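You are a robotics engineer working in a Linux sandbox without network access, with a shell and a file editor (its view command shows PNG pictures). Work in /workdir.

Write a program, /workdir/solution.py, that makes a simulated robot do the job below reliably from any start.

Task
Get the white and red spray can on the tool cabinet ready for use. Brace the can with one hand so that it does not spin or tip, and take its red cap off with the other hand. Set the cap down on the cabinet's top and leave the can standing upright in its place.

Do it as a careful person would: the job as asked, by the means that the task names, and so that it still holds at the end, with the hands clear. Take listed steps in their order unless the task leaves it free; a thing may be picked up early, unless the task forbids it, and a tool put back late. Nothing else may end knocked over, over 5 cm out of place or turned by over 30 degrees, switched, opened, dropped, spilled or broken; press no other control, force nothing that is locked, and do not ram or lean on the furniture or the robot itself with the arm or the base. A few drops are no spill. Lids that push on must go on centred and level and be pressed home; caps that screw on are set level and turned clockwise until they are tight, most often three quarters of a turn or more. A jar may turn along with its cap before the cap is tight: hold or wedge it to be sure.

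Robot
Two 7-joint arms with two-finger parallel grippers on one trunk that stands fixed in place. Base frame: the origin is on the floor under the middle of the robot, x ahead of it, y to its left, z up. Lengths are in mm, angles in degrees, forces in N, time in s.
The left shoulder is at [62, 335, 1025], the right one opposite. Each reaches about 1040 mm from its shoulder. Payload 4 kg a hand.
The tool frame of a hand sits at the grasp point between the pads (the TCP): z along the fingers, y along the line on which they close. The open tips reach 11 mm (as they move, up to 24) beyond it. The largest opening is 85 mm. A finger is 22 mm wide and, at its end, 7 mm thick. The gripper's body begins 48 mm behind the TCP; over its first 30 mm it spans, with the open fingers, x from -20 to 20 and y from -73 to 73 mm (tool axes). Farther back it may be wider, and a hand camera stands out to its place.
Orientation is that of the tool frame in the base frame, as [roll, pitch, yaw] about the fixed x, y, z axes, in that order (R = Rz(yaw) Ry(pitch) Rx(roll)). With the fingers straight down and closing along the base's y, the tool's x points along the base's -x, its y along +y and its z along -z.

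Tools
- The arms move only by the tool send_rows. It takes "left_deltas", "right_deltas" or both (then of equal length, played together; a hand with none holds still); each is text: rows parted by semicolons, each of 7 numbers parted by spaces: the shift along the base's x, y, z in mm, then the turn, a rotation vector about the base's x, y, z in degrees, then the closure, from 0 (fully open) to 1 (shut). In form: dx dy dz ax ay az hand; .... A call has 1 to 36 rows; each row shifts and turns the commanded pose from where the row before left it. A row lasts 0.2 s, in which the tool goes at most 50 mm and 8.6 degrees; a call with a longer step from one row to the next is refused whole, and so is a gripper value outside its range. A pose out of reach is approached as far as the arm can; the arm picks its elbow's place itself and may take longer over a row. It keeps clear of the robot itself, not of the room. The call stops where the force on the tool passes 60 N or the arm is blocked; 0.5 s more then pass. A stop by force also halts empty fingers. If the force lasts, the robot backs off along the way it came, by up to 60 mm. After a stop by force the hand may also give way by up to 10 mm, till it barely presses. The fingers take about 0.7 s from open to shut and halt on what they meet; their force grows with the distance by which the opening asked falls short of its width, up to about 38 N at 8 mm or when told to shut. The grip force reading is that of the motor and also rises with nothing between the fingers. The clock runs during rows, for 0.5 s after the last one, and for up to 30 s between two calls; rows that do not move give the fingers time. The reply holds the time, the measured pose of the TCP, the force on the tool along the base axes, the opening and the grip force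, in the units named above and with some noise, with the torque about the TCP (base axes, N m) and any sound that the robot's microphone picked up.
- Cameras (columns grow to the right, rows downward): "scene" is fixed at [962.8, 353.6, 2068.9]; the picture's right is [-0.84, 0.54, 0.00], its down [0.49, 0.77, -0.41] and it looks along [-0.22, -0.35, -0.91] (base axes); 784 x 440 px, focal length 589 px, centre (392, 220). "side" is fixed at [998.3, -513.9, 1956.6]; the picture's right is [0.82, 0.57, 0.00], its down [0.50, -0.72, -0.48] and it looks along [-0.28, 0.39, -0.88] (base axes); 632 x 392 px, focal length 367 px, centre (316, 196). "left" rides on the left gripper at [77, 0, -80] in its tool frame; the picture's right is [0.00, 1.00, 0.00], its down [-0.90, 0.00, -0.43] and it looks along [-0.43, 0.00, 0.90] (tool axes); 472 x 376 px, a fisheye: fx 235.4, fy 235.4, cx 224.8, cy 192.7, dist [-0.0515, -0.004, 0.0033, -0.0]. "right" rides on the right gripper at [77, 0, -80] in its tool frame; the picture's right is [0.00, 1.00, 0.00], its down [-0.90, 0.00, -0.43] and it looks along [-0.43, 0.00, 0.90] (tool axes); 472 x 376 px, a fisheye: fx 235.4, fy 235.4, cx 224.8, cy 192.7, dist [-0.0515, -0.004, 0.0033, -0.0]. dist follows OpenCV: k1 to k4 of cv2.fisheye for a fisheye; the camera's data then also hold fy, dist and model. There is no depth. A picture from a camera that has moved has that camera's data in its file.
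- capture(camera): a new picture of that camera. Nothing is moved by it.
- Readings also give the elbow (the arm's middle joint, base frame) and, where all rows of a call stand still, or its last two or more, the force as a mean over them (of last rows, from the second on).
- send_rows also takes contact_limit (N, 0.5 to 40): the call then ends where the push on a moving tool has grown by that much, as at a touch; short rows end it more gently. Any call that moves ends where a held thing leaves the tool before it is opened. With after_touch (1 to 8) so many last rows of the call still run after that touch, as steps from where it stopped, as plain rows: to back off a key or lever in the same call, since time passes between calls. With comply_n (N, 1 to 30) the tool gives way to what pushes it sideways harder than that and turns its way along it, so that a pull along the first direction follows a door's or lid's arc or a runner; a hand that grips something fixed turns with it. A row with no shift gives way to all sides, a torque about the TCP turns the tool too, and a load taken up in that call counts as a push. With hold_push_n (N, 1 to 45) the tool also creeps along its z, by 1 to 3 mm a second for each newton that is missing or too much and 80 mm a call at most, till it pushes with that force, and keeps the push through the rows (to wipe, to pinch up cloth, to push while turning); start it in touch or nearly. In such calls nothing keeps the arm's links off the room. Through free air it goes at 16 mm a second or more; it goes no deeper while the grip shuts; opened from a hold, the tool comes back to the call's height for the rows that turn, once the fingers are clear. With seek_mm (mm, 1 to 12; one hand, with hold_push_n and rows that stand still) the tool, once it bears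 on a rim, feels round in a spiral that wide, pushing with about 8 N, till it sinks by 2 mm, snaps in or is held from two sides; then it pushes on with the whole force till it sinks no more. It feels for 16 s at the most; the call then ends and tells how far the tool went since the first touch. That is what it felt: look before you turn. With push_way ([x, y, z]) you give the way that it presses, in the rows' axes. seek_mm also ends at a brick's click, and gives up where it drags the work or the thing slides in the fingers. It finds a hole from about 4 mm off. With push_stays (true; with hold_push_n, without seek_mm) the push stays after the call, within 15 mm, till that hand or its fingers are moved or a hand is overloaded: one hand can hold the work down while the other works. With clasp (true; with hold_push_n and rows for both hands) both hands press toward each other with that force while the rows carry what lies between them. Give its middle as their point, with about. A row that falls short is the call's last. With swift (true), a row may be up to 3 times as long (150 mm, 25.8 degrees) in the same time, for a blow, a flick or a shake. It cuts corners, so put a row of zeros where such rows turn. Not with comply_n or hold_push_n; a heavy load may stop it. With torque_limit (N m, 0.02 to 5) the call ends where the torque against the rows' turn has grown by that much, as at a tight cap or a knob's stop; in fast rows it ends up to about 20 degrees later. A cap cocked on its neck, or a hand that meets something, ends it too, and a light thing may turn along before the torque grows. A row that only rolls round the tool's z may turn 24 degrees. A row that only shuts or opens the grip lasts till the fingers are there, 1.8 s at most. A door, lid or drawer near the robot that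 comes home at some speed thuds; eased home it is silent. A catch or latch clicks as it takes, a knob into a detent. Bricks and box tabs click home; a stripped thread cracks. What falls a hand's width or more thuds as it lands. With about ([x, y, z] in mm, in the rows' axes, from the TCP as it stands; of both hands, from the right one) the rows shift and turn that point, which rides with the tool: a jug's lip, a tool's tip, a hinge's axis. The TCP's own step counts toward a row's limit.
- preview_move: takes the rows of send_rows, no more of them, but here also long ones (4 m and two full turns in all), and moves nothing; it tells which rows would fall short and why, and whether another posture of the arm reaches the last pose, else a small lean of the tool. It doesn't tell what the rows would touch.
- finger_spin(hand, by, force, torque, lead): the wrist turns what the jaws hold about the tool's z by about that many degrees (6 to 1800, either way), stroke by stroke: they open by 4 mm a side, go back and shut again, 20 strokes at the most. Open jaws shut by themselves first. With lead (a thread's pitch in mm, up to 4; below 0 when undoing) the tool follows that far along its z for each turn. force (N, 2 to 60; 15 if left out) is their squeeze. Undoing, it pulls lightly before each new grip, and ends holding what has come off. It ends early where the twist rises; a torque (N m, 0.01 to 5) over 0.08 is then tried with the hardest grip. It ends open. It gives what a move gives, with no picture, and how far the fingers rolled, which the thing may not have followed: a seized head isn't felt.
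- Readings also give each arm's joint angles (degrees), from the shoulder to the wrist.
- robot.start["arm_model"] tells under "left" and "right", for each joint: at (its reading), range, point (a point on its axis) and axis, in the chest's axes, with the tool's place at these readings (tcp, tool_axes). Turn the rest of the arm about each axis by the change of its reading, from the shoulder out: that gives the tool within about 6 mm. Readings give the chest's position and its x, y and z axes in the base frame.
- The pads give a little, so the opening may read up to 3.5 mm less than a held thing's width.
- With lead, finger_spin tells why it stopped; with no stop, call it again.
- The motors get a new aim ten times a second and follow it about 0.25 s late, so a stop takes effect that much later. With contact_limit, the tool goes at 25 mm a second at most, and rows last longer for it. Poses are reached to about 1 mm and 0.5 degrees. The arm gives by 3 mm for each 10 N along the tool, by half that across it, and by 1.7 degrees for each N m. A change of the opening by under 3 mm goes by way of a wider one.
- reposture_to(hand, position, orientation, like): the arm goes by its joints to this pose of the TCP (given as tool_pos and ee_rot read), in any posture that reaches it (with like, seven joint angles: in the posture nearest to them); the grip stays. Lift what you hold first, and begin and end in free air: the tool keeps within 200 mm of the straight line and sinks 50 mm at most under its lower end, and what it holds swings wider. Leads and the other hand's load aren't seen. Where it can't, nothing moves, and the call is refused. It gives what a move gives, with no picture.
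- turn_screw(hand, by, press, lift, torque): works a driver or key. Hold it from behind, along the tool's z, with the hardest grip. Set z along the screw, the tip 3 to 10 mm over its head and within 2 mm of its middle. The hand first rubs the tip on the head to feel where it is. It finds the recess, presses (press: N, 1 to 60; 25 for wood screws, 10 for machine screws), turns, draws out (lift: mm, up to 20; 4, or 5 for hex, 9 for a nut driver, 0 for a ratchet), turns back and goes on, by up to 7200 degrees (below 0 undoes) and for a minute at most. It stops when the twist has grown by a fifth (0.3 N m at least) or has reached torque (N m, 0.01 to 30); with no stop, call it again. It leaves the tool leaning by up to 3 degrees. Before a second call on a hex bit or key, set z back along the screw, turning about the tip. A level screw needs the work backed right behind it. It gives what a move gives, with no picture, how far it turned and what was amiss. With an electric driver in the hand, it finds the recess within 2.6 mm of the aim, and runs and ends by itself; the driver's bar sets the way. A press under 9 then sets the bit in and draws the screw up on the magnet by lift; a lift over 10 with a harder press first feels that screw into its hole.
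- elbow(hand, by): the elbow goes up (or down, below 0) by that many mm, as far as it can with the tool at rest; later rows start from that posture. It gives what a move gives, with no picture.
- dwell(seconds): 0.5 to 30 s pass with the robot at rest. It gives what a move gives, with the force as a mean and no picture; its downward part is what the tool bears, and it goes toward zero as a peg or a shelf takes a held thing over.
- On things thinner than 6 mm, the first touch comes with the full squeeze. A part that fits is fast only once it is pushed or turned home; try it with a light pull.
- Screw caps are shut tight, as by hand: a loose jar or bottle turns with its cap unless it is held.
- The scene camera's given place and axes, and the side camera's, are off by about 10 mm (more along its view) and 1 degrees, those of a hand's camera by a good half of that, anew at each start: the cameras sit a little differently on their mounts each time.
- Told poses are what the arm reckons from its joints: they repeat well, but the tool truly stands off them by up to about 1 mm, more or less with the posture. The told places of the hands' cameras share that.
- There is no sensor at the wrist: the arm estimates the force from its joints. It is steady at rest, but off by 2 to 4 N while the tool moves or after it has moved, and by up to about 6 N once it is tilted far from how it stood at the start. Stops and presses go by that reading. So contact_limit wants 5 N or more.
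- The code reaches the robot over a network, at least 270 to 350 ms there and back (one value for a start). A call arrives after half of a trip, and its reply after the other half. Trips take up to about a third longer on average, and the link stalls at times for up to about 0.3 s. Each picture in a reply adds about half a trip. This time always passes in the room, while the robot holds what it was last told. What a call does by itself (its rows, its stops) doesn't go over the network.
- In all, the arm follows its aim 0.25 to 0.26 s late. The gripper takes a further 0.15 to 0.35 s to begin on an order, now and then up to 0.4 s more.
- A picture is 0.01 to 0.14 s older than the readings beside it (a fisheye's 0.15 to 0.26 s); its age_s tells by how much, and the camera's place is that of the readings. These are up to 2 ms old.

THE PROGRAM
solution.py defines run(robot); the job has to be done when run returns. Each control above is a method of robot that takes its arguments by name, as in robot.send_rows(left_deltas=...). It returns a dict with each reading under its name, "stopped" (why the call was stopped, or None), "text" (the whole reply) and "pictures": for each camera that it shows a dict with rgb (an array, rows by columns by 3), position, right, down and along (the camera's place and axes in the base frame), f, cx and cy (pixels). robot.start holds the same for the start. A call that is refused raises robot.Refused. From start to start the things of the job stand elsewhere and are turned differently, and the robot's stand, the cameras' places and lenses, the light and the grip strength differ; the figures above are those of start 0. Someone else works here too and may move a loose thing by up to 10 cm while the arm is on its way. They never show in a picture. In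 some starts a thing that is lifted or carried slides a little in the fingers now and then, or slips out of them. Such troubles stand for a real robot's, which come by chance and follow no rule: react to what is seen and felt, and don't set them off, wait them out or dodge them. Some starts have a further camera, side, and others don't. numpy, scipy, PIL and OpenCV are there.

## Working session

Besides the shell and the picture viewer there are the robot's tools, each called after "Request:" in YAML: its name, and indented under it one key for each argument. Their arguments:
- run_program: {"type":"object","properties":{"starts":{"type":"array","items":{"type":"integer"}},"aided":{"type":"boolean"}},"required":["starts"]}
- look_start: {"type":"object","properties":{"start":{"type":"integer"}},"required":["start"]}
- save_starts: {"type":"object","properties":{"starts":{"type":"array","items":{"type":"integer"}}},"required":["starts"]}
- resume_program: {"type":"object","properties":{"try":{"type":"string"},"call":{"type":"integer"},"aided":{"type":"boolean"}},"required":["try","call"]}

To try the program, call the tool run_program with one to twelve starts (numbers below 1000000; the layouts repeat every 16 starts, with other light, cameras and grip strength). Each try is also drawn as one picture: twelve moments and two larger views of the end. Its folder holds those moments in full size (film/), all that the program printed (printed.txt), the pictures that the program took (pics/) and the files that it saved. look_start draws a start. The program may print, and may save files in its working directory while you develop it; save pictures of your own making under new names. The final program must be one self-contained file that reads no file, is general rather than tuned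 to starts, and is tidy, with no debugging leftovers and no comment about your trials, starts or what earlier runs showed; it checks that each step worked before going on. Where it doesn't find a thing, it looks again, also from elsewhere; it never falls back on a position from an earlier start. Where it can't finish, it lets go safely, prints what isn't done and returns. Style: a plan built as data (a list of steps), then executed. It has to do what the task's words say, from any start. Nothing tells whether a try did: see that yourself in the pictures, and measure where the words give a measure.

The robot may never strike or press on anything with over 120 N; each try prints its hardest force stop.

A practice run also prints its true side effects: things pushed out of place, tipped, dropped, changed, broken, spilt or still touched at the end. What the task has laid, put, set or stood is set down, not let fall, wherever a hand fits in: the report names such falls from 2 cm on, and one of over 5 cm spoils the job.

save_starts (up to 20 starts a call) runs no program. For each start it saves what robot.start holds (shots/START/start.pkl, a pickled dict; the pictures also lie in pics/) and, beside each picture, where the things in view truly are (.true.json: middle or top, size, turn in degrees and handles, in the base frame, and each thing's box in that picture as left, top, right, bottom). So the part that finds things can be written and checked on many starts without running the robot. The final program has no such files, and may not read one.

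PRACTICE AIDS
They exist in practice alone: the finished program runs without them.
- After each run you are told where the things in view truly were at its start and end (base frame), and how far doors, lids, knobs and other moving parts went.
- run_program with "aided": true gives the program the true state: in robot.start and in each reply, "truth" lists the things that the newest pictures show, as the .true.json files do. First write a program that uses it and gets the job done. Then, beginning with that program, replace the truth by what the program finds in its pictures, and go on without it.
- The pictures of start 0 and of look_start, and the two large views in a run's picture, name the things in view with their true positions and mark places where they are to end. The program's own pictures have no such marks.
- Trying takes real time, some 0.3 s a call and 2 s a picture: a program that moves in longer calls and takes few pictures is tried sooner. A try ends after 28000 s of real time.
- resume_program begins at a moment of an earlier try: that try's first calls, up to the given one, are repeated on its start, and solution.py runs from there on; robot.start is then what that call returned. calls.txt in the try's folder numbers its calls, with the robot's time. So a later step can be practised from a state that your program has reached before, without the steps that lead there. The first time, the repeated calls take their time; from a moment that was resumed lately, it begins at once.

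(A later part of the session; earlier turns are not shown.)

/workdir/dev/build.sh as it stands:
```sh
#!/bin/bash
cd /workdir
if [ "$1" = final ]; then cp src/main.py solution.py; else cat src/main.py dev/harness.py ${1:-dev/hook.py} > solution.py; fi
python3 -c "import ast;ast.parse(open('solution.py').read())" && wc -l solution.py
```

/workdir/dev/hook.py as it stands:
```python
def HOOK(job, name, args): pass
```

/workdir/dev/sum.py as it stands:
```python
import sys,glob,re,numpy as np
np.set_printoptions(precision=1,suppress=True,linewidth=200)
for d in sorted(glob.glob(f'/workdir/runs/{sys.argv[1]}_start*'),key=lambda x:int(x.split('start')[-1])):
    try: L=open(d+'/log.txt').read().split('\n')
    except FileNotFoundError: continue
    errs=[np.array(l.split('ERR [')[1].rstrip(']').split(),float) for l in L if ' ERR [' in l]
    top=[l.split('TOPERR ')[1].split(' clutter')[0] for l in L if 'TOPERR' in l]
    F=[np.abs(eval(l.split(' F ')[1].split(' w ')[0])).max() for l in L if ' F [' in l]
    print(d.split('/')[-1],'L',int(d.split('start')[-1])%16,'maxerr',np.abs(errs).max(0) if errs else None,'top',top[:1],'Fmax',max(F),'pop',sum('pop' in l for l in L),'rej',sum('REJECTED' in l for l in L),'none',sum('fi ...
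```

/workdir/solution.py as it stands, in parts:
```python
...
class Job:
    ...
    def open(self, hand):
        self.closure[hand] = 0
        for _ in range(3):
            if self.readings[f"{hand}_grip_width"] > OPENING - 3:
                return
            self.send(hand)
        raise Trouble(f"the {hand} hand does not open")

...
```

Request:
run_program:
  starts: [101,99,107,96]
  aided: true

```text
start 101: the program ran to its end; ended at 205 s after 93 calls; force stops 0; side effects: none; picture: runs/018_start101/film.png
truly, at the start (base frame, mm): penetrating oil can middle [934.0, 157.0, 1041.0], turned 163.0 degrees; tool cabinet top top [867.0, 70.0, 960.0], turned -90.0 degrees
truly, at the end (base frame, mm): penetrating oil can middle [936.0, 155.0, 1041.0], turned 164.0 degrees; tool cabinet top top [867.0, 70.0, 960.0], turned -90.0 degrees; lid middle [804.0, 35.0, 983.0], turned 165.0 degrees; top tool cabinet drawer middle [768.0, 70.0, 872.0], slid to 0.0 (shut 0.0, open 375.0)
truly, parts that move: top tool cabinet drawer slides from 0 (shut) to 375 (open) mm: 0 at the start, 0 to 0 on the way, 0 at the end; second tool cabinet drawer slides from 0 (shut) to 375 (open) mm: 0 at the start, 0 to 0 on the way, 0 at the end; third tool cabinet drawer slides from 0 (shut) to 375 (open) mm: 0 at the start, 0 to 0 on the way, 0 at the end; fourth tool cabinet drawer slides from 0 (shut) to 375 (open) mm: 0 at the start, 0 to 0 on the way, 0 at the end
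Done: the cap rests on the cabinet's top and the can stands in its place.
notes ['pene moved [-52.   0.   0.]', 'pene moved [54.  0.  2.]']

start 99: the program ran to its end; ended at 214 s after 93 calls; force stops 0; side effects: none; picture: runs/018_start99/film.png
truly, at the start (base frame, mm): penetrating oil can middle [913.0, 202.0, 1041.0], turned -163.0 degrees; tool cabinet top top [967.0, 70.0, 960.0], turned -90.0 degrees
truly, at the end (base frame, mm): penetrating oil can middle [915.0, 203.0, 1041.0], turned -163.0 degrees; tool cabinet top top [967.0, 70.0, 960.0], turned -90.0 degrees; lid middle [897.0, 22.0, 983.0], turned -150.0 degrees
truly, parts that move: top tool cabinet drawer slides from 0 (shut) to 375 (open) mm: 0 at the start, 0 to 0 on the way, 0 at the end; second tool cabinet drawer slides from 0 (shut) to 375 (open) mm: 0 at the start, 0 to 0 on the way, 0 at the end; third tool cabinet drawer slides from 0 (shut) to 375 (open) mm: 0 at the start, 0 to 0 on the way, 0 at the end; fourth tool cabinet drawer slides from 0 (shut) to 375 (open) mm: 0 at the start, 0 to 0 on the way, 0 at the end
Done: the cap rests on the cabinet's top and the can stands in its place.
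notes ['pene moved [-59.   0.   3.]', 'pene moved [59.  0.  3.]']

start 107: the program ran to its end; ended at 209 s after 93 calls; force stops 0; side effects: none; picture: runs/018_start107/film.png
truly, at the start (base frame, mm): penetrating oil can middle [864.0, -214.0, 1041.0], turned -10.0 degrees; tool cabinet top top [967.0, 20.0, 960.0], turned -90.0 degrees
truly, at the end (base frame, mm): penetrating oil can middle [864.0, -215.0, 1041.0], turned -11.0 degrees; tool cabinet top top [967.0, 20.0, 960.0], turned -90.0 degrees; lid middle [889.0, -40.0, 983.0], turned -27.0 degrees
truly, parts that move: top tool cabinet drawer slides from 0 (shut) to 375 (open) mm: 0 at the start, 0 to 0 on the way, 0 at the end; second tool cabinet drawer slides from 0 (shut) to 375 (open) mm: 0 at the start, 0 to 0 on the way, 0 at the end; third tool cabinet drawer slides from 0 (shut) to 375 (open) mm: 0 at the start, 0 to 0 on the way, 0 at the end; fourth tool cabinet drawer slides from 0 (shut) to 375 (open) mm: 0 at the start, 0 to 0 on the way, 0 at the end
Done: the cap rests on the cabinet's top and the can stands in its place.
notes ['pene moved [-55. -25.   4.]', 'pene moved [56. 26.  3.]']

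start 96: the program ran to its end; ended at 206 s after 93 calls; force stops 0; side effects: none; picture: runs/018_start96/film.png
truly, at the start (base frame, mm): penetrating oil can middle [920.0, 46.0, 1041.0], turned 141.0 degrees; tool cabinet top top [917.0, 20.0, 960.0], turned -90.0 degrees
truly, at the end (base frame, mm): penetrating oil can middle [920.0, 46.0, 1041.0], turned 139.0 degrees; tool cabinet top top [917.0, 20.0, 960.0], turned -90.0 degrees; lid middle [920.0, 179.0, 983.0], turned 155.0 degrees
truly, parts that move: top tool cabinet drawer slides from 0 (shut) to 375 (open) mm: 0 at the start, 0 to 0 on the way, 0 at the end; second tool cabinet drawer slides from 0 (shut) to 375 (open) mm: 0 at the start, 0 to 0 on the way, 0 at the end; third tool cabinet drawer slides from 0 (shut) to 375 (open) mm: 0 at the start, 0 to 0 on the way, 0 at the end; fourth tool cabinet drawer slides from 0 (shut) to 375 (open) mm: 0 at the start, 0 to 0 on the way, 0 at the end
Done: the cap rests on the cabinet's top and the can stands in its place.
notes ['pene moved [-60.  -1.   4.]', 'pene moved [58.  3.  2.]']
```

```bash
cd /workdir && grep -l -i -e leant -e blocked -e "hardest press" runs/01[2-8]*/*.txt; echo ---; tail -3 runs/017_start101/calls.txt | cut -c1-300; echo ---; cat runs/017_start101/printed.txt | cut -c1-200; echo; python3 dev/sum.py 018 | cut -c1-140; dev/build.sh final; awk 'length>120' solution.py | wc -l; grep -n -i -e trial -e debug -e "start [0-9]" -e truth -e "open(" solution.py
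```

```text
runs/017_start101/log.txt
runs/017_start101/printed.txt
---
15 35.5 s capture
16 38.7 s send_rows
17 42.2 s send_rows
---
Trouble: the left hand did not arrive (stopped in row 6 (left hand): the arm was blocked (upper arm on something outside); the commanded pose is now the measured one).
Trouble: the left hand did not arrive (it fell short).
Not done: take the cap off, set the cap down, see that the cap and the can stand as they should.
notes []

018_start96 L 0 maxerr [1.9 2.6 0.9] top ['[ -1.1 -12.1  -0.5]'] Fmax 3.7 pop 1 rej 0 none 1 [] []
018_start99 L 3 maxerr [1.9 1.2 1.9] top ['[-4.4 -1.2 -1.8]'] Fmax 6.6 pop 1 rej 0 none 0 [] []
018_start101 L 5 maxerr [2.1 1.3 2.8] top ['[-1.8 -4.4  2.4]'] Fmax 5.5 pop 1 rej 0 none 0 [] []
018_start107 L 11 maxerr [1.9 1.  1.1] top ['[-8.9  1.7 -0.1]'] Fmax 5.5 pop 1 rej 0 none 0 [] []
985 solution.py
0
683:    def open(self, hand):
```

```bash
cd /workdir && dev/build.sh
```

```text
1048 solution.py
```

Request:
run_program:
  starts: [64,65,48]
  aided: true

```text
start 64: the program ran to its end; ended at 98 s after 40 calls; force stops 0; side effects: none; picture: runs/019_start64/film.png
truly, at the start (base frame, mm): penetrating oil can middle [920.0, 46.0, 1041.0], turned 141.0 degrees; tool cabinet top top [917.0, 20.0, 960.0], turned -90.0 degrees
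truly, at the end (base frame, mm): penetrating oil can middle [918.0, 48.0, 1041.0], turned 142.0 degrees; tool cabinet top top [917.0, 20.0, 960.0], turned -90.0 degrees; lid middle [857.0, -95.0, 983.0], turned 142.0 degrees
truly, parts that move: top tool cabinet drawer slides from 0 (shut) to 375 (open) mm: 0 at the start, 0 to 0 on the way, 0 at the end; second tool cabinet drawer slides from 0 (shut) to 375 (open) mm: 0 at the start, 0 to 0 on the way, 0 at the end; third tool cabinet drawer slides from 0 (shut) to 375 (open) mm: 0 at the start, 0 to 0 on the way, 0 at the end; fourth tool cabinet drawer slides from 0 (shut) to 375 (open) mm: 0 at the start, 0 to 0 on the way, 0 at the end
Done: the cap rests on the cabinet's top and the can stands in its place.
notes []

start 65: the program ran to its end; ended at 95 s after 40 calls; force stops 0; side effects: none; picture: runs/019_start65/film.png
truly, at the start (base frame, mm): penetrating oil can middle [780.0, 206.0, 1041.0], turned -15.0 degrees; tool cabinet top top [867.0, 20.0, 960.0], turned -90.0 degrees
truly, at the end (base frame, mm): penetrating oil can middle [782.0, 206.0, 1041.0], turned -17.0 degrees; tool cabinet top top [867.0, 20.0, 960.0], turned -90.0 degrees; lid middle [865.0, 49.0, 983.0], turned -16.0 degrees
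truly, parts that move: top tool cabinet drawer slides from 0 (shut) to 375 (open) mm: 0 at the start, 0 to 0 on the way, 0 at the end; second tool cabinet drawer slides from 0 (shut) to 375 (open) mm: 0 at the start, 0 to 0 on the way, 0 at the end; third tool cabinet drawer slides from 0 (shut) to 375 (open) mm: 0 at the start, 0 to 0 on the way, 0 at the end; fourth tool cabinet drawer slides from 0 (shut) to 375 (open) mm: 0 at the start, 0 to 0 on the way, 0 at the end
Done: the cap rests on the cabinet's top and the can stands in its place.
notes []

start 48: the program ran to its end; ended at 99 s after 41 calls; force stops 0; side effects: none; picture: runs/019_start48/film.png
truly, at the start (base frame, mm): penetrating oil can middle [920.0, 46.0, 1041.0], turned 141.0 degrees; tool cabinet top top [917.0, 20.0, 960.0], turned -90.0 degrees
truly, at the end (base frame, mm): penetrating oil can middle [919.0, 47.0, 1041.0], turned 141.0 degrees; tool cabinet top top [917.0, 20.0, 960.0], turned -90.0 degrees; lid middle [860.0, -94.0, 983.0], turned 141.0 degrees
truly, parts that move: top tool cabinet drawer slides from 0 (shut) to 375 (open) mm: 0 at the start, 0 to 0 on the way, 0 at the end; second tool cabinet drawer slides from 0 (shut) to 375 (open) mm: 0 at the start, 0 to 0 on the way, 0 at the end; third tool cabinet drawer slides from 0 (shut) to 375 (open) mm: 0 at the start, 0 to 0 on the way, 0 at the end; fourth tool cabinet drawer slides from 0 (shut) to 375 (open) mm: 0 at the start, 0 to 0 on the way, 0 at the end
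Done: the cap rests on the cabinet's top and the can stands in its place.
notes []
```

```bash
cd /workdir && grep -l -i -e leant -e "hardest press" runs/01[89]*/log.txt; dev/build.sh final; cp solution.py old/final_v4.py; md5sum solution.py
```

```text
985 solution.py
045fdf9a285a3f1679f4ce7151d12831  solution.py
```

Request:
run_program:
  starts: [1600,1617,1634,1651,1668,1685,1702,1719]

```text
start 1600: the program ran to its end; ended at 153 s after 65 calls; force stops 0; side effects: none; picture: runs/020_start1600/film.png
truly, at the start (base frame, mm): penetrating oil can middle [920.0, 46.0, 1041.0], turned 141.0 degrees; tool cabinet top top [917.0, 20.0, 960.0], turned -90.0 degrees
truly, at the end (base frame, mm): penetrating oil can middle [921.0, 46.0, 1041.0], turned 140.0 degrees; tool cabinet top top [917.0, 20.0, 960.0], turned -90.0 degrees; lid middle [852.0, -91.0, 983.0], turned 131.0 degrees
truly, parts that move: top tool cabinet drawer slides from 0 (shut) to 375 (open) mm: 0 at the start, 0 to 0 on the way, 0 at the end; second tool cabinet drawer slides from 0 (shut) to 375 (open) mm: 0 at the start, 0 to 0 on the way, 0 at the end; third tool cabinet drawer slides from 0 (shut) to 375 (open) mm: 0 at the start, 0 to 0 on the way, 0 at the end; fourth tool cabinet drawer slides from 0 (shut) to 375 (open) mm: 0 at the start, 0 to 0 on the way, 0 at the end
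Trouble: the cap has slipped out of the fingers.
Done: the cap rests on the cabinet's top and the can stands in its place.

start 1617: the program ran to its end; ended at 95 s after 40 calls; force stops 0; side effects: none; picture: runs/020_start1617/film.png
truly, at the start (base frame, mm): penetrating oil can middle [780.0, 206.0, 1041.0], turned -15.0 degrees; tool cabinet top top [867.0, 20.0, 960.0], turned -90.0 degrees
truly, at the end (base frame, mm): penetrating oil can middle [780.0, 206.0, 1041.0], turned -15.0 degrees; tool cabinet top top [867.0, 20.0, 960.0], turned -90.0 degrees; lid middle [855.0, 46.0, 983.0], turned -15.0 degrees
truly, parts that move: top tool cabinet drawer slides from 0 (shut) to 375 (open) mm: 0 at the start, 0 to 0 on the way, 0 at the end; second tool cabinet drawer slides from 0 (shut) to 375 (open) mm: 0 at the start, 0 to 0 on the way, 0 at the end; third tool cabinet drawer slides from 0 (shut) to 375 (open) mm: 0 at the start, 0 to 0 on the way, 0 at the end; fourth tool cabinet drawer slides from 0 (shut) to 375 (open) mm: 0 at the start, 0 to 0 on the way, 0 at the end
Done: the cap rests on the cabinet's top and the can stands in its place.

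start 1634: the program ran to its end; ended at 94 s after 40 calls; force stops 0; side effects: none; picture: runs/020_start1634/film.png
truly, at the start (base frame, mm): penetrating oil can middle [857.0, 112.0, 1041.0], turned -34.0 degrees; tool cabinet top top [917.0, 70.0, 960.0], turned -90.0 degrees
truly, at the end (base frame, mm): penetrating oil can middle [857.0, 112.0, 1041.0], turned -34.0 degrees; tool cabinet top top [917.0, 70.0, 960.0], turned -90.0 degrees; lid middle [919.0, 232.0, 983.0], turned -19.0 degrees
truly, parts that move: top tool cabinet drawer slides from 0 (shut) to 375 (open) mm: 0 at the start, 0 to 0 on the way, 0 at the end; second tool cabinet drawer slides from 0 (shut) to 375 (open) mm: 0 at the start, 0 to 0 on the way, 0 at the end; third tool cabinet drawer slides from 0 (shut) to 375 (open) mm: 0 at the start, 0 to 0 on the way, 0 at the end; fourth tool cabinet drawer slides from 0 (shut) to 375 (open) mm: 0 at the start, 0 to 0 on the way, 0 at the end
Done: the cap rests on the cabinet's top and the can stands in its place.

start 1651: the program ran to its end; ended at 97 s after 40 calls; force stops 0; side effects: none; picture: runs/020_start1651/film.png
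truly, at the start (base frame, mm): penetrating oil can middle [913.0, 202.0, 1041.0], turned -163.0 degrees; tool cabinet top top [967.0, 70.0, 960.0], turned -90.0 degrees
truly, at the end (base frame, mm): penetrating oil can middle [913.0, 202.0, 1041.0], turned -165.0 degrees; tool cabinet top top [967.0, 70.0, 960.0], turned -90.0 degrees; lid middle [872.0, 63.0, 983.0], turned -158.0 degrees
truly, parts that move: top tool cabinet drawer slides from 0 (shut) to 375 (open) mm: 0 at the start, 0 to 0 on the way, 0 at the end; second tool cabinet drawer slides from 0 (shut) to 375 (open) mm: 0 at the start, 0 to 0 on the way, 0 at the end; third tool cabinet drawer slides from 0 (shut) to 375 (open) mm: 0 at the start, 0 to 0 on the way, 0 at the end; fourth tool cabinet drawer slides from 0 (shut) to 375 (open) mm: 0 at the start, 0 to 0 on the way, 0 at the end
Done: the cap rests on the cabinet's top and the can stands in its place.

start 1668: the program ran to its end; ended at 98 s after 40 calls; force stops 0; side effects: none; picture: runs/020_start1668/film.png
truly, at the start (base frame, mm): penetrating oil can middle [767.0, 255.0, 1041.0], turned 25.0 degrees; tool cabinet top top [917.0, 20.0, 960.0], turned -90.0 degrees
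truly, at the end (base frame, mm): penetrating oil can middle [767.0, 256.0, 1041.0], turned 26.0 degrees; tool cabinet top top [917.0, 20.0, 960.0], turned -90.0 degrees; lid middle [804.0, 56.0, 983.0], turned 26.0 degrees
truly, parts that move: top tool cabinet drawer slides from 0 (shut) to 375 (open) mm: 0 at the start, 0 to 0 on the way, 0 at the end; second tool cabinet drawer slides from 0 (shut) to 375 (open) mm: 0 at the start, 0 to 0 on the way, 0 at the end; third tool cabinet drawer slides from 0 (shut) to 375 (open) mm: 0 at the start, 0 to 0 on the way, 0 at the end; fourth tool cabinet drawer slides from 0 (shut) to 375 (open) mm: 0 at the start, 0 to 0 on the way, 0 at the end
Done: the cap rests on the cabinet's top and the can stands in its place.

start 1685: the program ran to its end; ended at 95 s after 40 calls; force stops 0; side effects: none; picture: runs/020_start1685/film.png
truly, at the start (base frame, mm): penetrating oil can middle [934.0, 157.0, 1041.0], turned 163.0 degrees; tool cabinet top top [867.0, 70.0, 960.0], turned -90.0 degrees
truly, at the end (base frame, mm): penetrating oil can middle [935.0, 156.0, 1041.0], turned 163.0 degrees; tool cabinet top top [867.0, 70.0, 960.0], turned -90.0 degrees; lid middle [819.0, 74.0, 983.0], turned 163.0 degrees; top tool cabinet drawer middle [768.0, 70.0, 872.0], slid to 0.0 (shut 0.0, open 375.0)
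truly, parts that move: top tool cabinet drawer slides from 0 (shut) to 375 (open) mm: 0 at the start, 0 to 0 on the way, 0 at the end; second tool cabinet drawer slides from 0 (shut) to 375 (open) mm: 0 at the start, 0 to 0 on the way, 0 at the end
Done: the cap rests on the cabinet's top and the can stands in its place.

start 1702: the program ran to its end; ended at 97 s after 40 calls; force stops 0; side effects: none; picture: runs/020_start1702/film.png
truly, at the start (base frame, mm): penetrating oil can middle [811.0, -113.0, 1041.0], turned -10.0 degrees; tool cabinet top top [967.0, 20.0, 960.0], turned -90.0 degrees
truly, at the end (base frame, mm): penetrating oil can middle [811.0, -113.0, 1041.0], turned -10.0 degrees; tool cabinet top top [967.0, 20.0, 960.0], turned -90.0 degrees; lid middle [852.0, 64.0, 983.0], turned -25.0 degrees
truly, parts that move: top tool cabinet drawer slides from 0 (shut) to 375 (open) mm: 0 at the start, 0 to 0 on the way, 0 at the end; second tool cabinet drawer slides from 0 (shut) to 375 (open) mm: 0 at the start, 0 to 0 on the way, 0 at the end; third tool cabinet drawer slides from 0 (shut) to 375 (open) mm: 0 at the start, 0 to 0 on the way, 0 at the end
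Done: the cap rests on the cabinet's top and the can stands in its place.

start 1719: the program ran to its end; ended at 98 s after 40 calls; force stops 0; side effects: none; picture: runs/020_start1719/film.png
truly, at the start (base frame, mm): penetrating oil can middle [688.0, 216.0, 1041.0], turned 162.0 degrees; tool cabinet top top [867.0, 20.0, 960.0], turned -90.0 degrees; lid middle [688.0, 216.0, 1113.0], turned 162.0 degrees
truly, at the end (base frame, mm): penetrating oil can middle [687.0, 216.0, 1041.0], turned 163.0 degrees; tool cabinet top top [867.0, 20.0, 960.0], turned -90.0 degrees; lid middle [806.0, 55.0, 983.0], turned 165.0 degrees
truly, parts that move: top tool cabinet drawer slides from 0 (shut) to 375 (open) mm: 0 at the start, 0 to 0 on the way, 0 at the end; second tool cabinet drawer slides from 0 (shut) to 375 (open) mm: 0 at the start, 0 to 0 on the way, 0 at the end
Done: the cap rests on the cabinet's top and the can stands in its place.
```

Request:
run_program:
  starts: [1736,1753,1770,1787,1804,1821,1838,1855]

```text
start 1736: the program ran to its end; ended at 93 s after 40 calls; force stops 0; side effects: none; picture: runs/021_start1736/film.png
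truly, at the start (base frame, mm): penetrating oil can middle [812.0, 52.0, 1041.0], turned 101.0 degrees; tool cabinet top top [917.0, 20.0, 960.0], turned -90.0 degrees
truly, at the end (base frame, mm): penetrating oil can middle [813.0, 51.0, 1041.0], turned 101.0 degrees; tool cabinet top top [917.0, 20.0, 960.0], turned -90.0 degrees; lid middle [890.0, 170.0, 983.0], turned 114.0 degrees; tape measure middle [940.0, -200.0, 993.0], turned -90.0 degrees
truly, parts that move: top tool cabinet drawer slides from 0 (shut) to 375 (open) mm: 0 at the start, 0 to 0 on the way, 0 at the end; second tool cabinet drawer slides from 0 (shut) to 375 (open) mm: 0 at the start, 0 to 0 on the way, 0 at the end; third tool cabinet drawer slides from 0 (shut) to 375 (open) mm: 0 at the start, 0 to 0 on the way, 0 at the end
Done: the cap rests on the cabinet's top and the can stands in its place.

start 1753: the program ran to its end; ended at 96 s after 40 calls; force stops 0; side effects: none; picture: runs/021_start1753/film.png
truly, at the start (base frame, mm): penetrating oil can middle [751.0, -160.0, 1041.0], turned -45.0 degrees; tool cabinet top top [917.0, 70.0, 960.0], turned -90.0 degrees
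truly, at the end (base frame, mm): penetrating oil can middle [752.0, -159.0, 1041.0], turned -45.0 degrees; tool cabinet top top [917.0, 70.0, 960.0], turned -90.0 degrees; lid middle [852.0, 2.0, 983.0], turned -59.0 degrees; tape measure middle [958.0, -150.0, 993.0], turned -90.0 degrees
truly, parts that move: top tool cabinet drawer slides from 0 (shut) to 375 (open) mm: 0 at the start, 0 to 0 on the way, 0 at the end; second tool cabinet drawer slides from 0 (shut) to 375 (open) mm: 0 at the start, 0 to 0 on the way, 0 at the end; third tool cabinet drawer slides from 0 (shut) to 375 (open) mm: 0 at the start, 0 to 0 on the way, 0 at the end; fourth tool cabinet drawer slides from 0 (shut) to 375 (open) mm: 0 at the start, 0 to 0 on the way, 0 at the end
Done: the cap rests on the cabinet's top and the can stands in its place.

start 1770: the program ran to its end; ended at 98 s after 40 calls; force stops 0; side effects: none; picture: runs/021_start1770/film.png
truly, at the start (base frame, mm): penetrating oil can middle [805.0, 280.0, 1041.0], turned 87.0 degrees; tool cabinet top top [867.0, 20.0, 960.0], turned -90.0 degrees
truly, at the end (base frame, mm): penetrating oil can middle [805.0, 280.0, 1041.0], turned 87.0 degrees; tool cabinet top top [867.0, 20.0, 960.0], turned -90.0 degrees; lid middle [787.0, 60.0, 983.0], turned 87.0 degrees
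truly, parts that move: top tool cabinet drawer slides from 0 (shut) to 375 (open) mm: 0 at the start, 0 to 0 on the way, 0 at the end; second tool cabinet drawer slides from 0 (shut) to 375 (open) mm: 0 at the start, 0 to 0 on the way, 0 at the end; third tool cabinet drawer slides from 0 (shut) to 375 (open) mm: 0 at the start, 0 to 0 on the way, 0 at the end; fourth tool cabinet drawer slides from 0 (shut) to 375 (open) mm: 0 at the start, 0 to 0 on the way, 0 at the end
Done: the cap rests on the cabinet's top and the can stands in its place.

start 1787: the program ran to its end; ended at 97 s after 40 calls; force stops 0; side effects: none; picture: runs/021_start1787/film.png
truly, at the start (base frame, mm): penetrating oil can middle [864.0, -214.0, 1041.0], turned -10.0 degrees; tool cabinet top top [967.0, 20.0, 960.0], turned -90.0 degrees
truly, at the end (base frame, mm): penetrating oil can middle [866.0, -214.0, 1041.0], turned -10.0 degrees; tool cabinet top top [967.0, 20.0, 960.0], turned -90.0 degrees; lid middle [903.0, -54.0, 983.0], turned -24.0 degrees
truly, parts that move: top tool cabinet drawer slides from 0 (shut) to 375 (open) mm: 0 at the start, 0 to 0 on the way, 0 at the end; second tool cabinet drawer slides from 0 (shut) to 375 (open) mm: 0 at the start, 0 to 0 on the way, 0 at the end; third tool cabinet drawer slides from 0 (shut) to 375 (open) mm: 0 at the start, 0 to 0 on the way, 0 at the end; shelf light switch turns from -9 (shut) to 9 (open) degrees: 9 at the start, 9 to 9 on the way, 9 at the end; fourth tool cabinet drawer slides from 0 (shut) to 375 (open) mm: 0 at the start, 0 to 0 on the way, 0 at the end
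Done: the cap rests on the cabinet's top and the can stands in its place.

start 1804: the program ran to its end; ended at 94 s after 40 calls; force stops 0; side effects: none; picture: runs/021_start1804/film.png
truly, at the start (base frame, mm): penetrating oil can middle [754.0, -14.0, 1041.0], turned -151.0 degrees; tool cabinet top top [917.0, 20.0, 960.0], turned -90.0 degrees; lid middle [754.0, -14.0, 1113.0], turned -151.0 degrees
truly, at the end (base frame, mm): penetrating oil can middle [754.0, -14.0, 1041.0], turned -151.0 degrees; tool cabinet top top [917.0, 20.0, 960.0], turned -90.0 degrees; lid middle [871.0, 68.0, 983.0], turned -139.0 degrees
truly, parts that move: top tool cabinet drawer slides from 0 (shut) to 375 (open) mm: 0 at the start, 0 to 0 on the way, 0 at the end; second tool cabinet drawer slides from 0 (shut) to 375 (open) mm: 0 at the start, 0 to 0 on the way, 0 at the end; third tool cabinet drawer slides from 0 (shut) to 375 (open) mm: 0 at the start, 0 to 0 on the way, 0 at the end; fourth tool cabinet drawer slides from 0 (shut) to 375 (open) mm: 0 at the start, 0 to 0 on the way, 0 at the end
Done: the cap rests on the cabinet's top and the can stands in its place.

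start 1821: the program ran to its end; ended at 97 s after 40 calls; force stops 0; side effects: none; picture: runs/021_start1821/film.png
truly, at the start (base frame, mm): penetrating oil can middle [766.0, -38.0, 1041.0], turned 77.0 degrees; tool cabinet top top [867.0, 20.0, 960.0], turned -90.0 degrees; lid middle [766.0, -38.0, 1113.0], turned 77.0 degrees
truly, at the end (base frame, mm): penetrating oil can middle [765.0, -40.0, 1041.0], turned 76.0 degrees; tool cabinet top top [867.0, 20.0, 960.0], turned -90.0 degrees; lid middle [789.0, -182.0, 983.0], turned 76.0 degrees; tape measure middle [934.0, -200.0, 993.0], turned -90.0 degrees
truly, parts that move: top tool cabinet drawer slides from 0 (shut) to 375 (open) mm: 0 at the start, 0 to 0 on the way, 0 at the end; second tool cabinet drawer slides from 0 (shut) to 375 (open) mm: 0 at the start, 0 to 0 on the way, 0 at the end; third tool cabinet drawer slides from 0 (shut) to 375 (open) mm: 0 at the start, 0 to 0 on the way, 0 at the end; shelf light switch turns from -9 (shut) to 9 (open) degrees: 9 at the start, 9 to 9 on the way, 9 at the end; fourth tool cabinet drawer slides from 0 (shut) to 375 (open) mm: 0 at the start, 0 to 0 on the way, 0 at the end
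Done: the cap rests on the cabinet's top and the can stands in its place.

start 1838: the program ran to its end; ended at 96 s after 40 calls; force stops 0; side effects: none; picture: runs/021_start1838/film.png
truly, at the start (base frame, mm): penetrating oil can middle [799.0, 21.0, 1041.0], turned -12.0 degrees; tool cabinet top top [867.0, 20.0, 960.0], turned -90.0 degrees
truly, at the end (base frame, mm): penetrating oil can middle [798.0, 22.0, 1041.0], turned -11.0 degrees; tool cabinet top top [867.0, 20.0, 960.0], turned -90.0 degrees; lid middle [839.0, 163.0, 983.0], turned -11.0 degrees
truly, parts that move: top tool cabinet drawer slides from 0 (shut) to 375 (open) mm: 0 at the start, 0 to 0 on the way, 0 at the end; second tool cabinet drawer slides from 0 (shut) to 375 (open) mm: 0 at the start, 0 to 0 on the way, 0 at the end; third tool cabinet drawer slides from 0 (shut) to 375 (open) mm: 0 at the start, 0 to 0 on the way, 0 at the end; fourth tool cabinet drawer slides from 0 (shut) to 375 (open) mm: 0 at the start, 0 to 0 on the way, 0 at the end
Done: the cap rests on the cabinet's top and the can stands in its place.

start 1855: the program ran to its end; ended at 94 s after 40 calls; force stops 0; side effects: none; picture: runs/021_start1855/film.png
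truly, at the start (base frame, mm): penetrating oil can middle [798.0, 155.0, 1041.0], turned -123.0 degrees; tool cabinet top top [967.0, 20.0, 960.0], turned -90.0 degrees
truly, at the end (base frame, mm): penetrating oil can middle [798.0, 155.0, 1041.0], turned -122.0 degrees; tool cabinet top top [967.0, 20.0, 960.0], turned -90.0 degrees; lid middle [938.0, 236.0, 983.0], turned -107.0 degrees
truly, parts that move: top tool cabinet drawer slides from 0 (shut) to 375 (open) mm: 0 at the start, 0 to 0 on the way, 0 at the end; second tool cabinet drawer slides from 0 (shut) to 375 (open) mm: 0 at the start, 0 to 0 on the way, 0 at the end; third tool cabinet drawer slides from 0 (shut) to 375 (open) mm: 0 at the start, 0 to 0 on the way, 0 at the end
Done: the cap rests on the cabinet's top and the can stands in its place.
```

```bash
cd /workdir && python3 - <<'E'
from PIL import Image, ImageDraw
import glob
ds=sorted(glob.glob('runs/02[01]_start*'),key=lambda x:int(x.split('start')[-1]))
W,H=320,200
M=Image.new('RGB',(W*4,H*4))
for i,d in enumerate(ds):
    im=Image.open(d+'/film.png'); w,h=im.size
    c=im.crop((0,h-400,w//2,h)).resize((W,H)); ImageDraw.Draw(c).text((4,0),d.split('start')[-1],fill='white')
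    M.paste(c,((i%4)*W,(i//4)*H))
M.save('/tmp/ends2.png')
E
md5sum solution.py runs/021_start1855/solution.py; grep -n "^import\|^from" solution.py
```

```text
045fdf9a285a3f1679f4ce7151d12831  solution.py
045fdf9a285a3f1679f4ce7151d12831  runs/021_start1855/solution.py
8:from collections import namedtuple
9:from functools import lru_cache
10:from itertools import cycle, islice, product
12:import cv2
13:import numpy as np
14:from scipy.optimize import least_squares
15:from scipy.spatial.distance import cdist
16:from scipy.spatial.transform import Rotation
```

View /tmp/ends2.png

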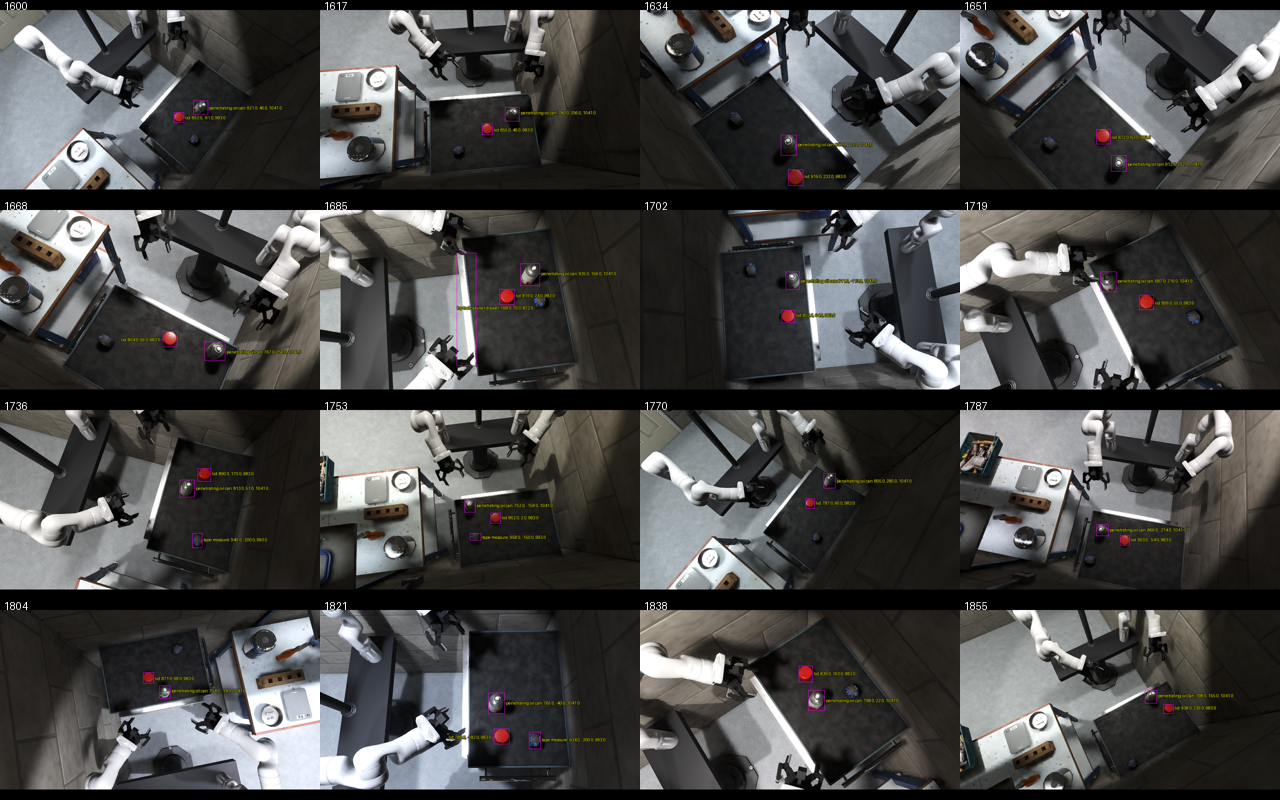

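View /workdir/runs/020_start1600/film.png

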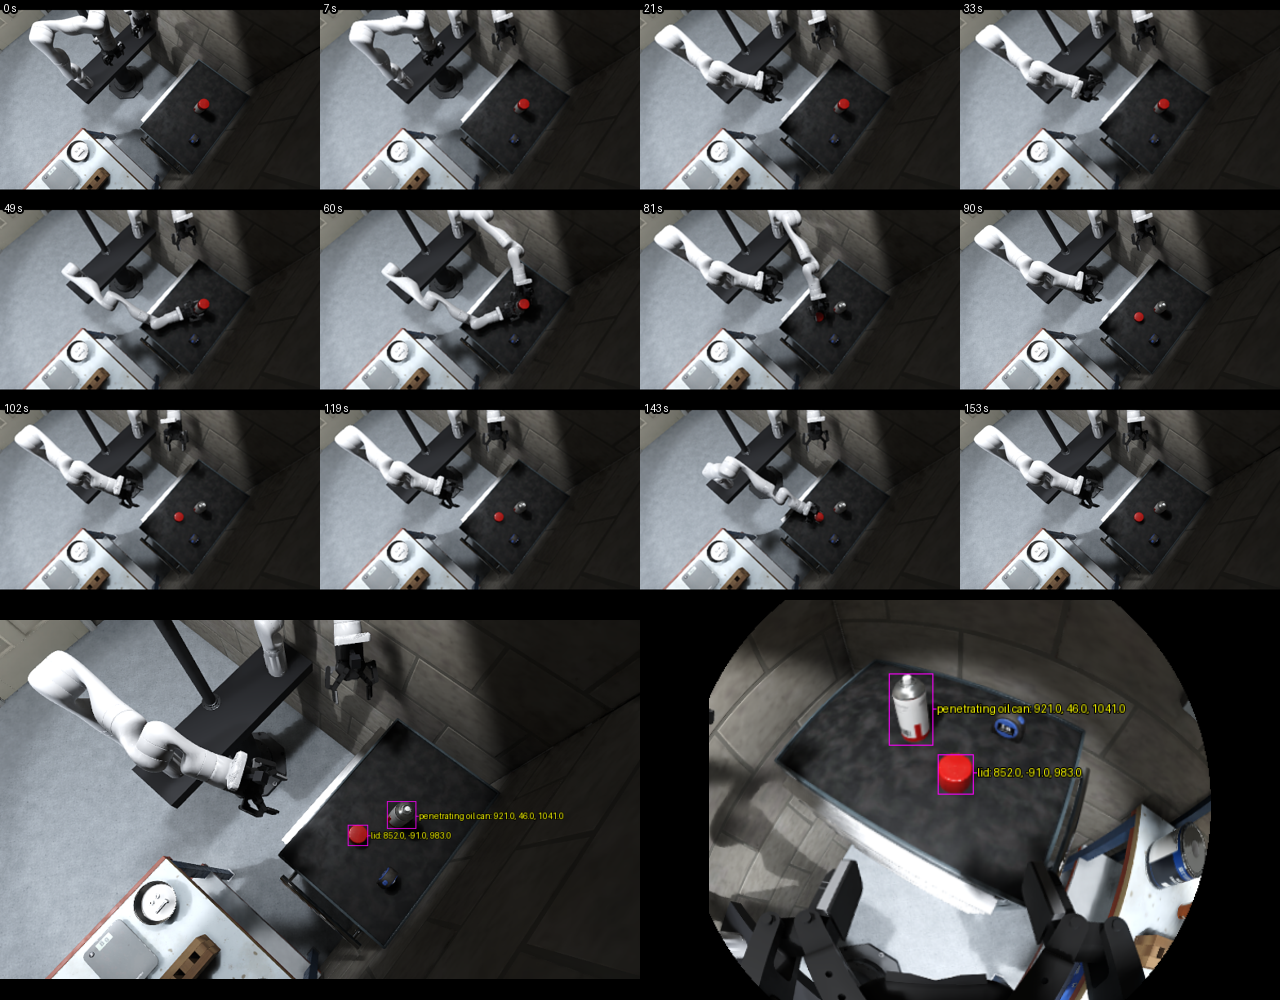

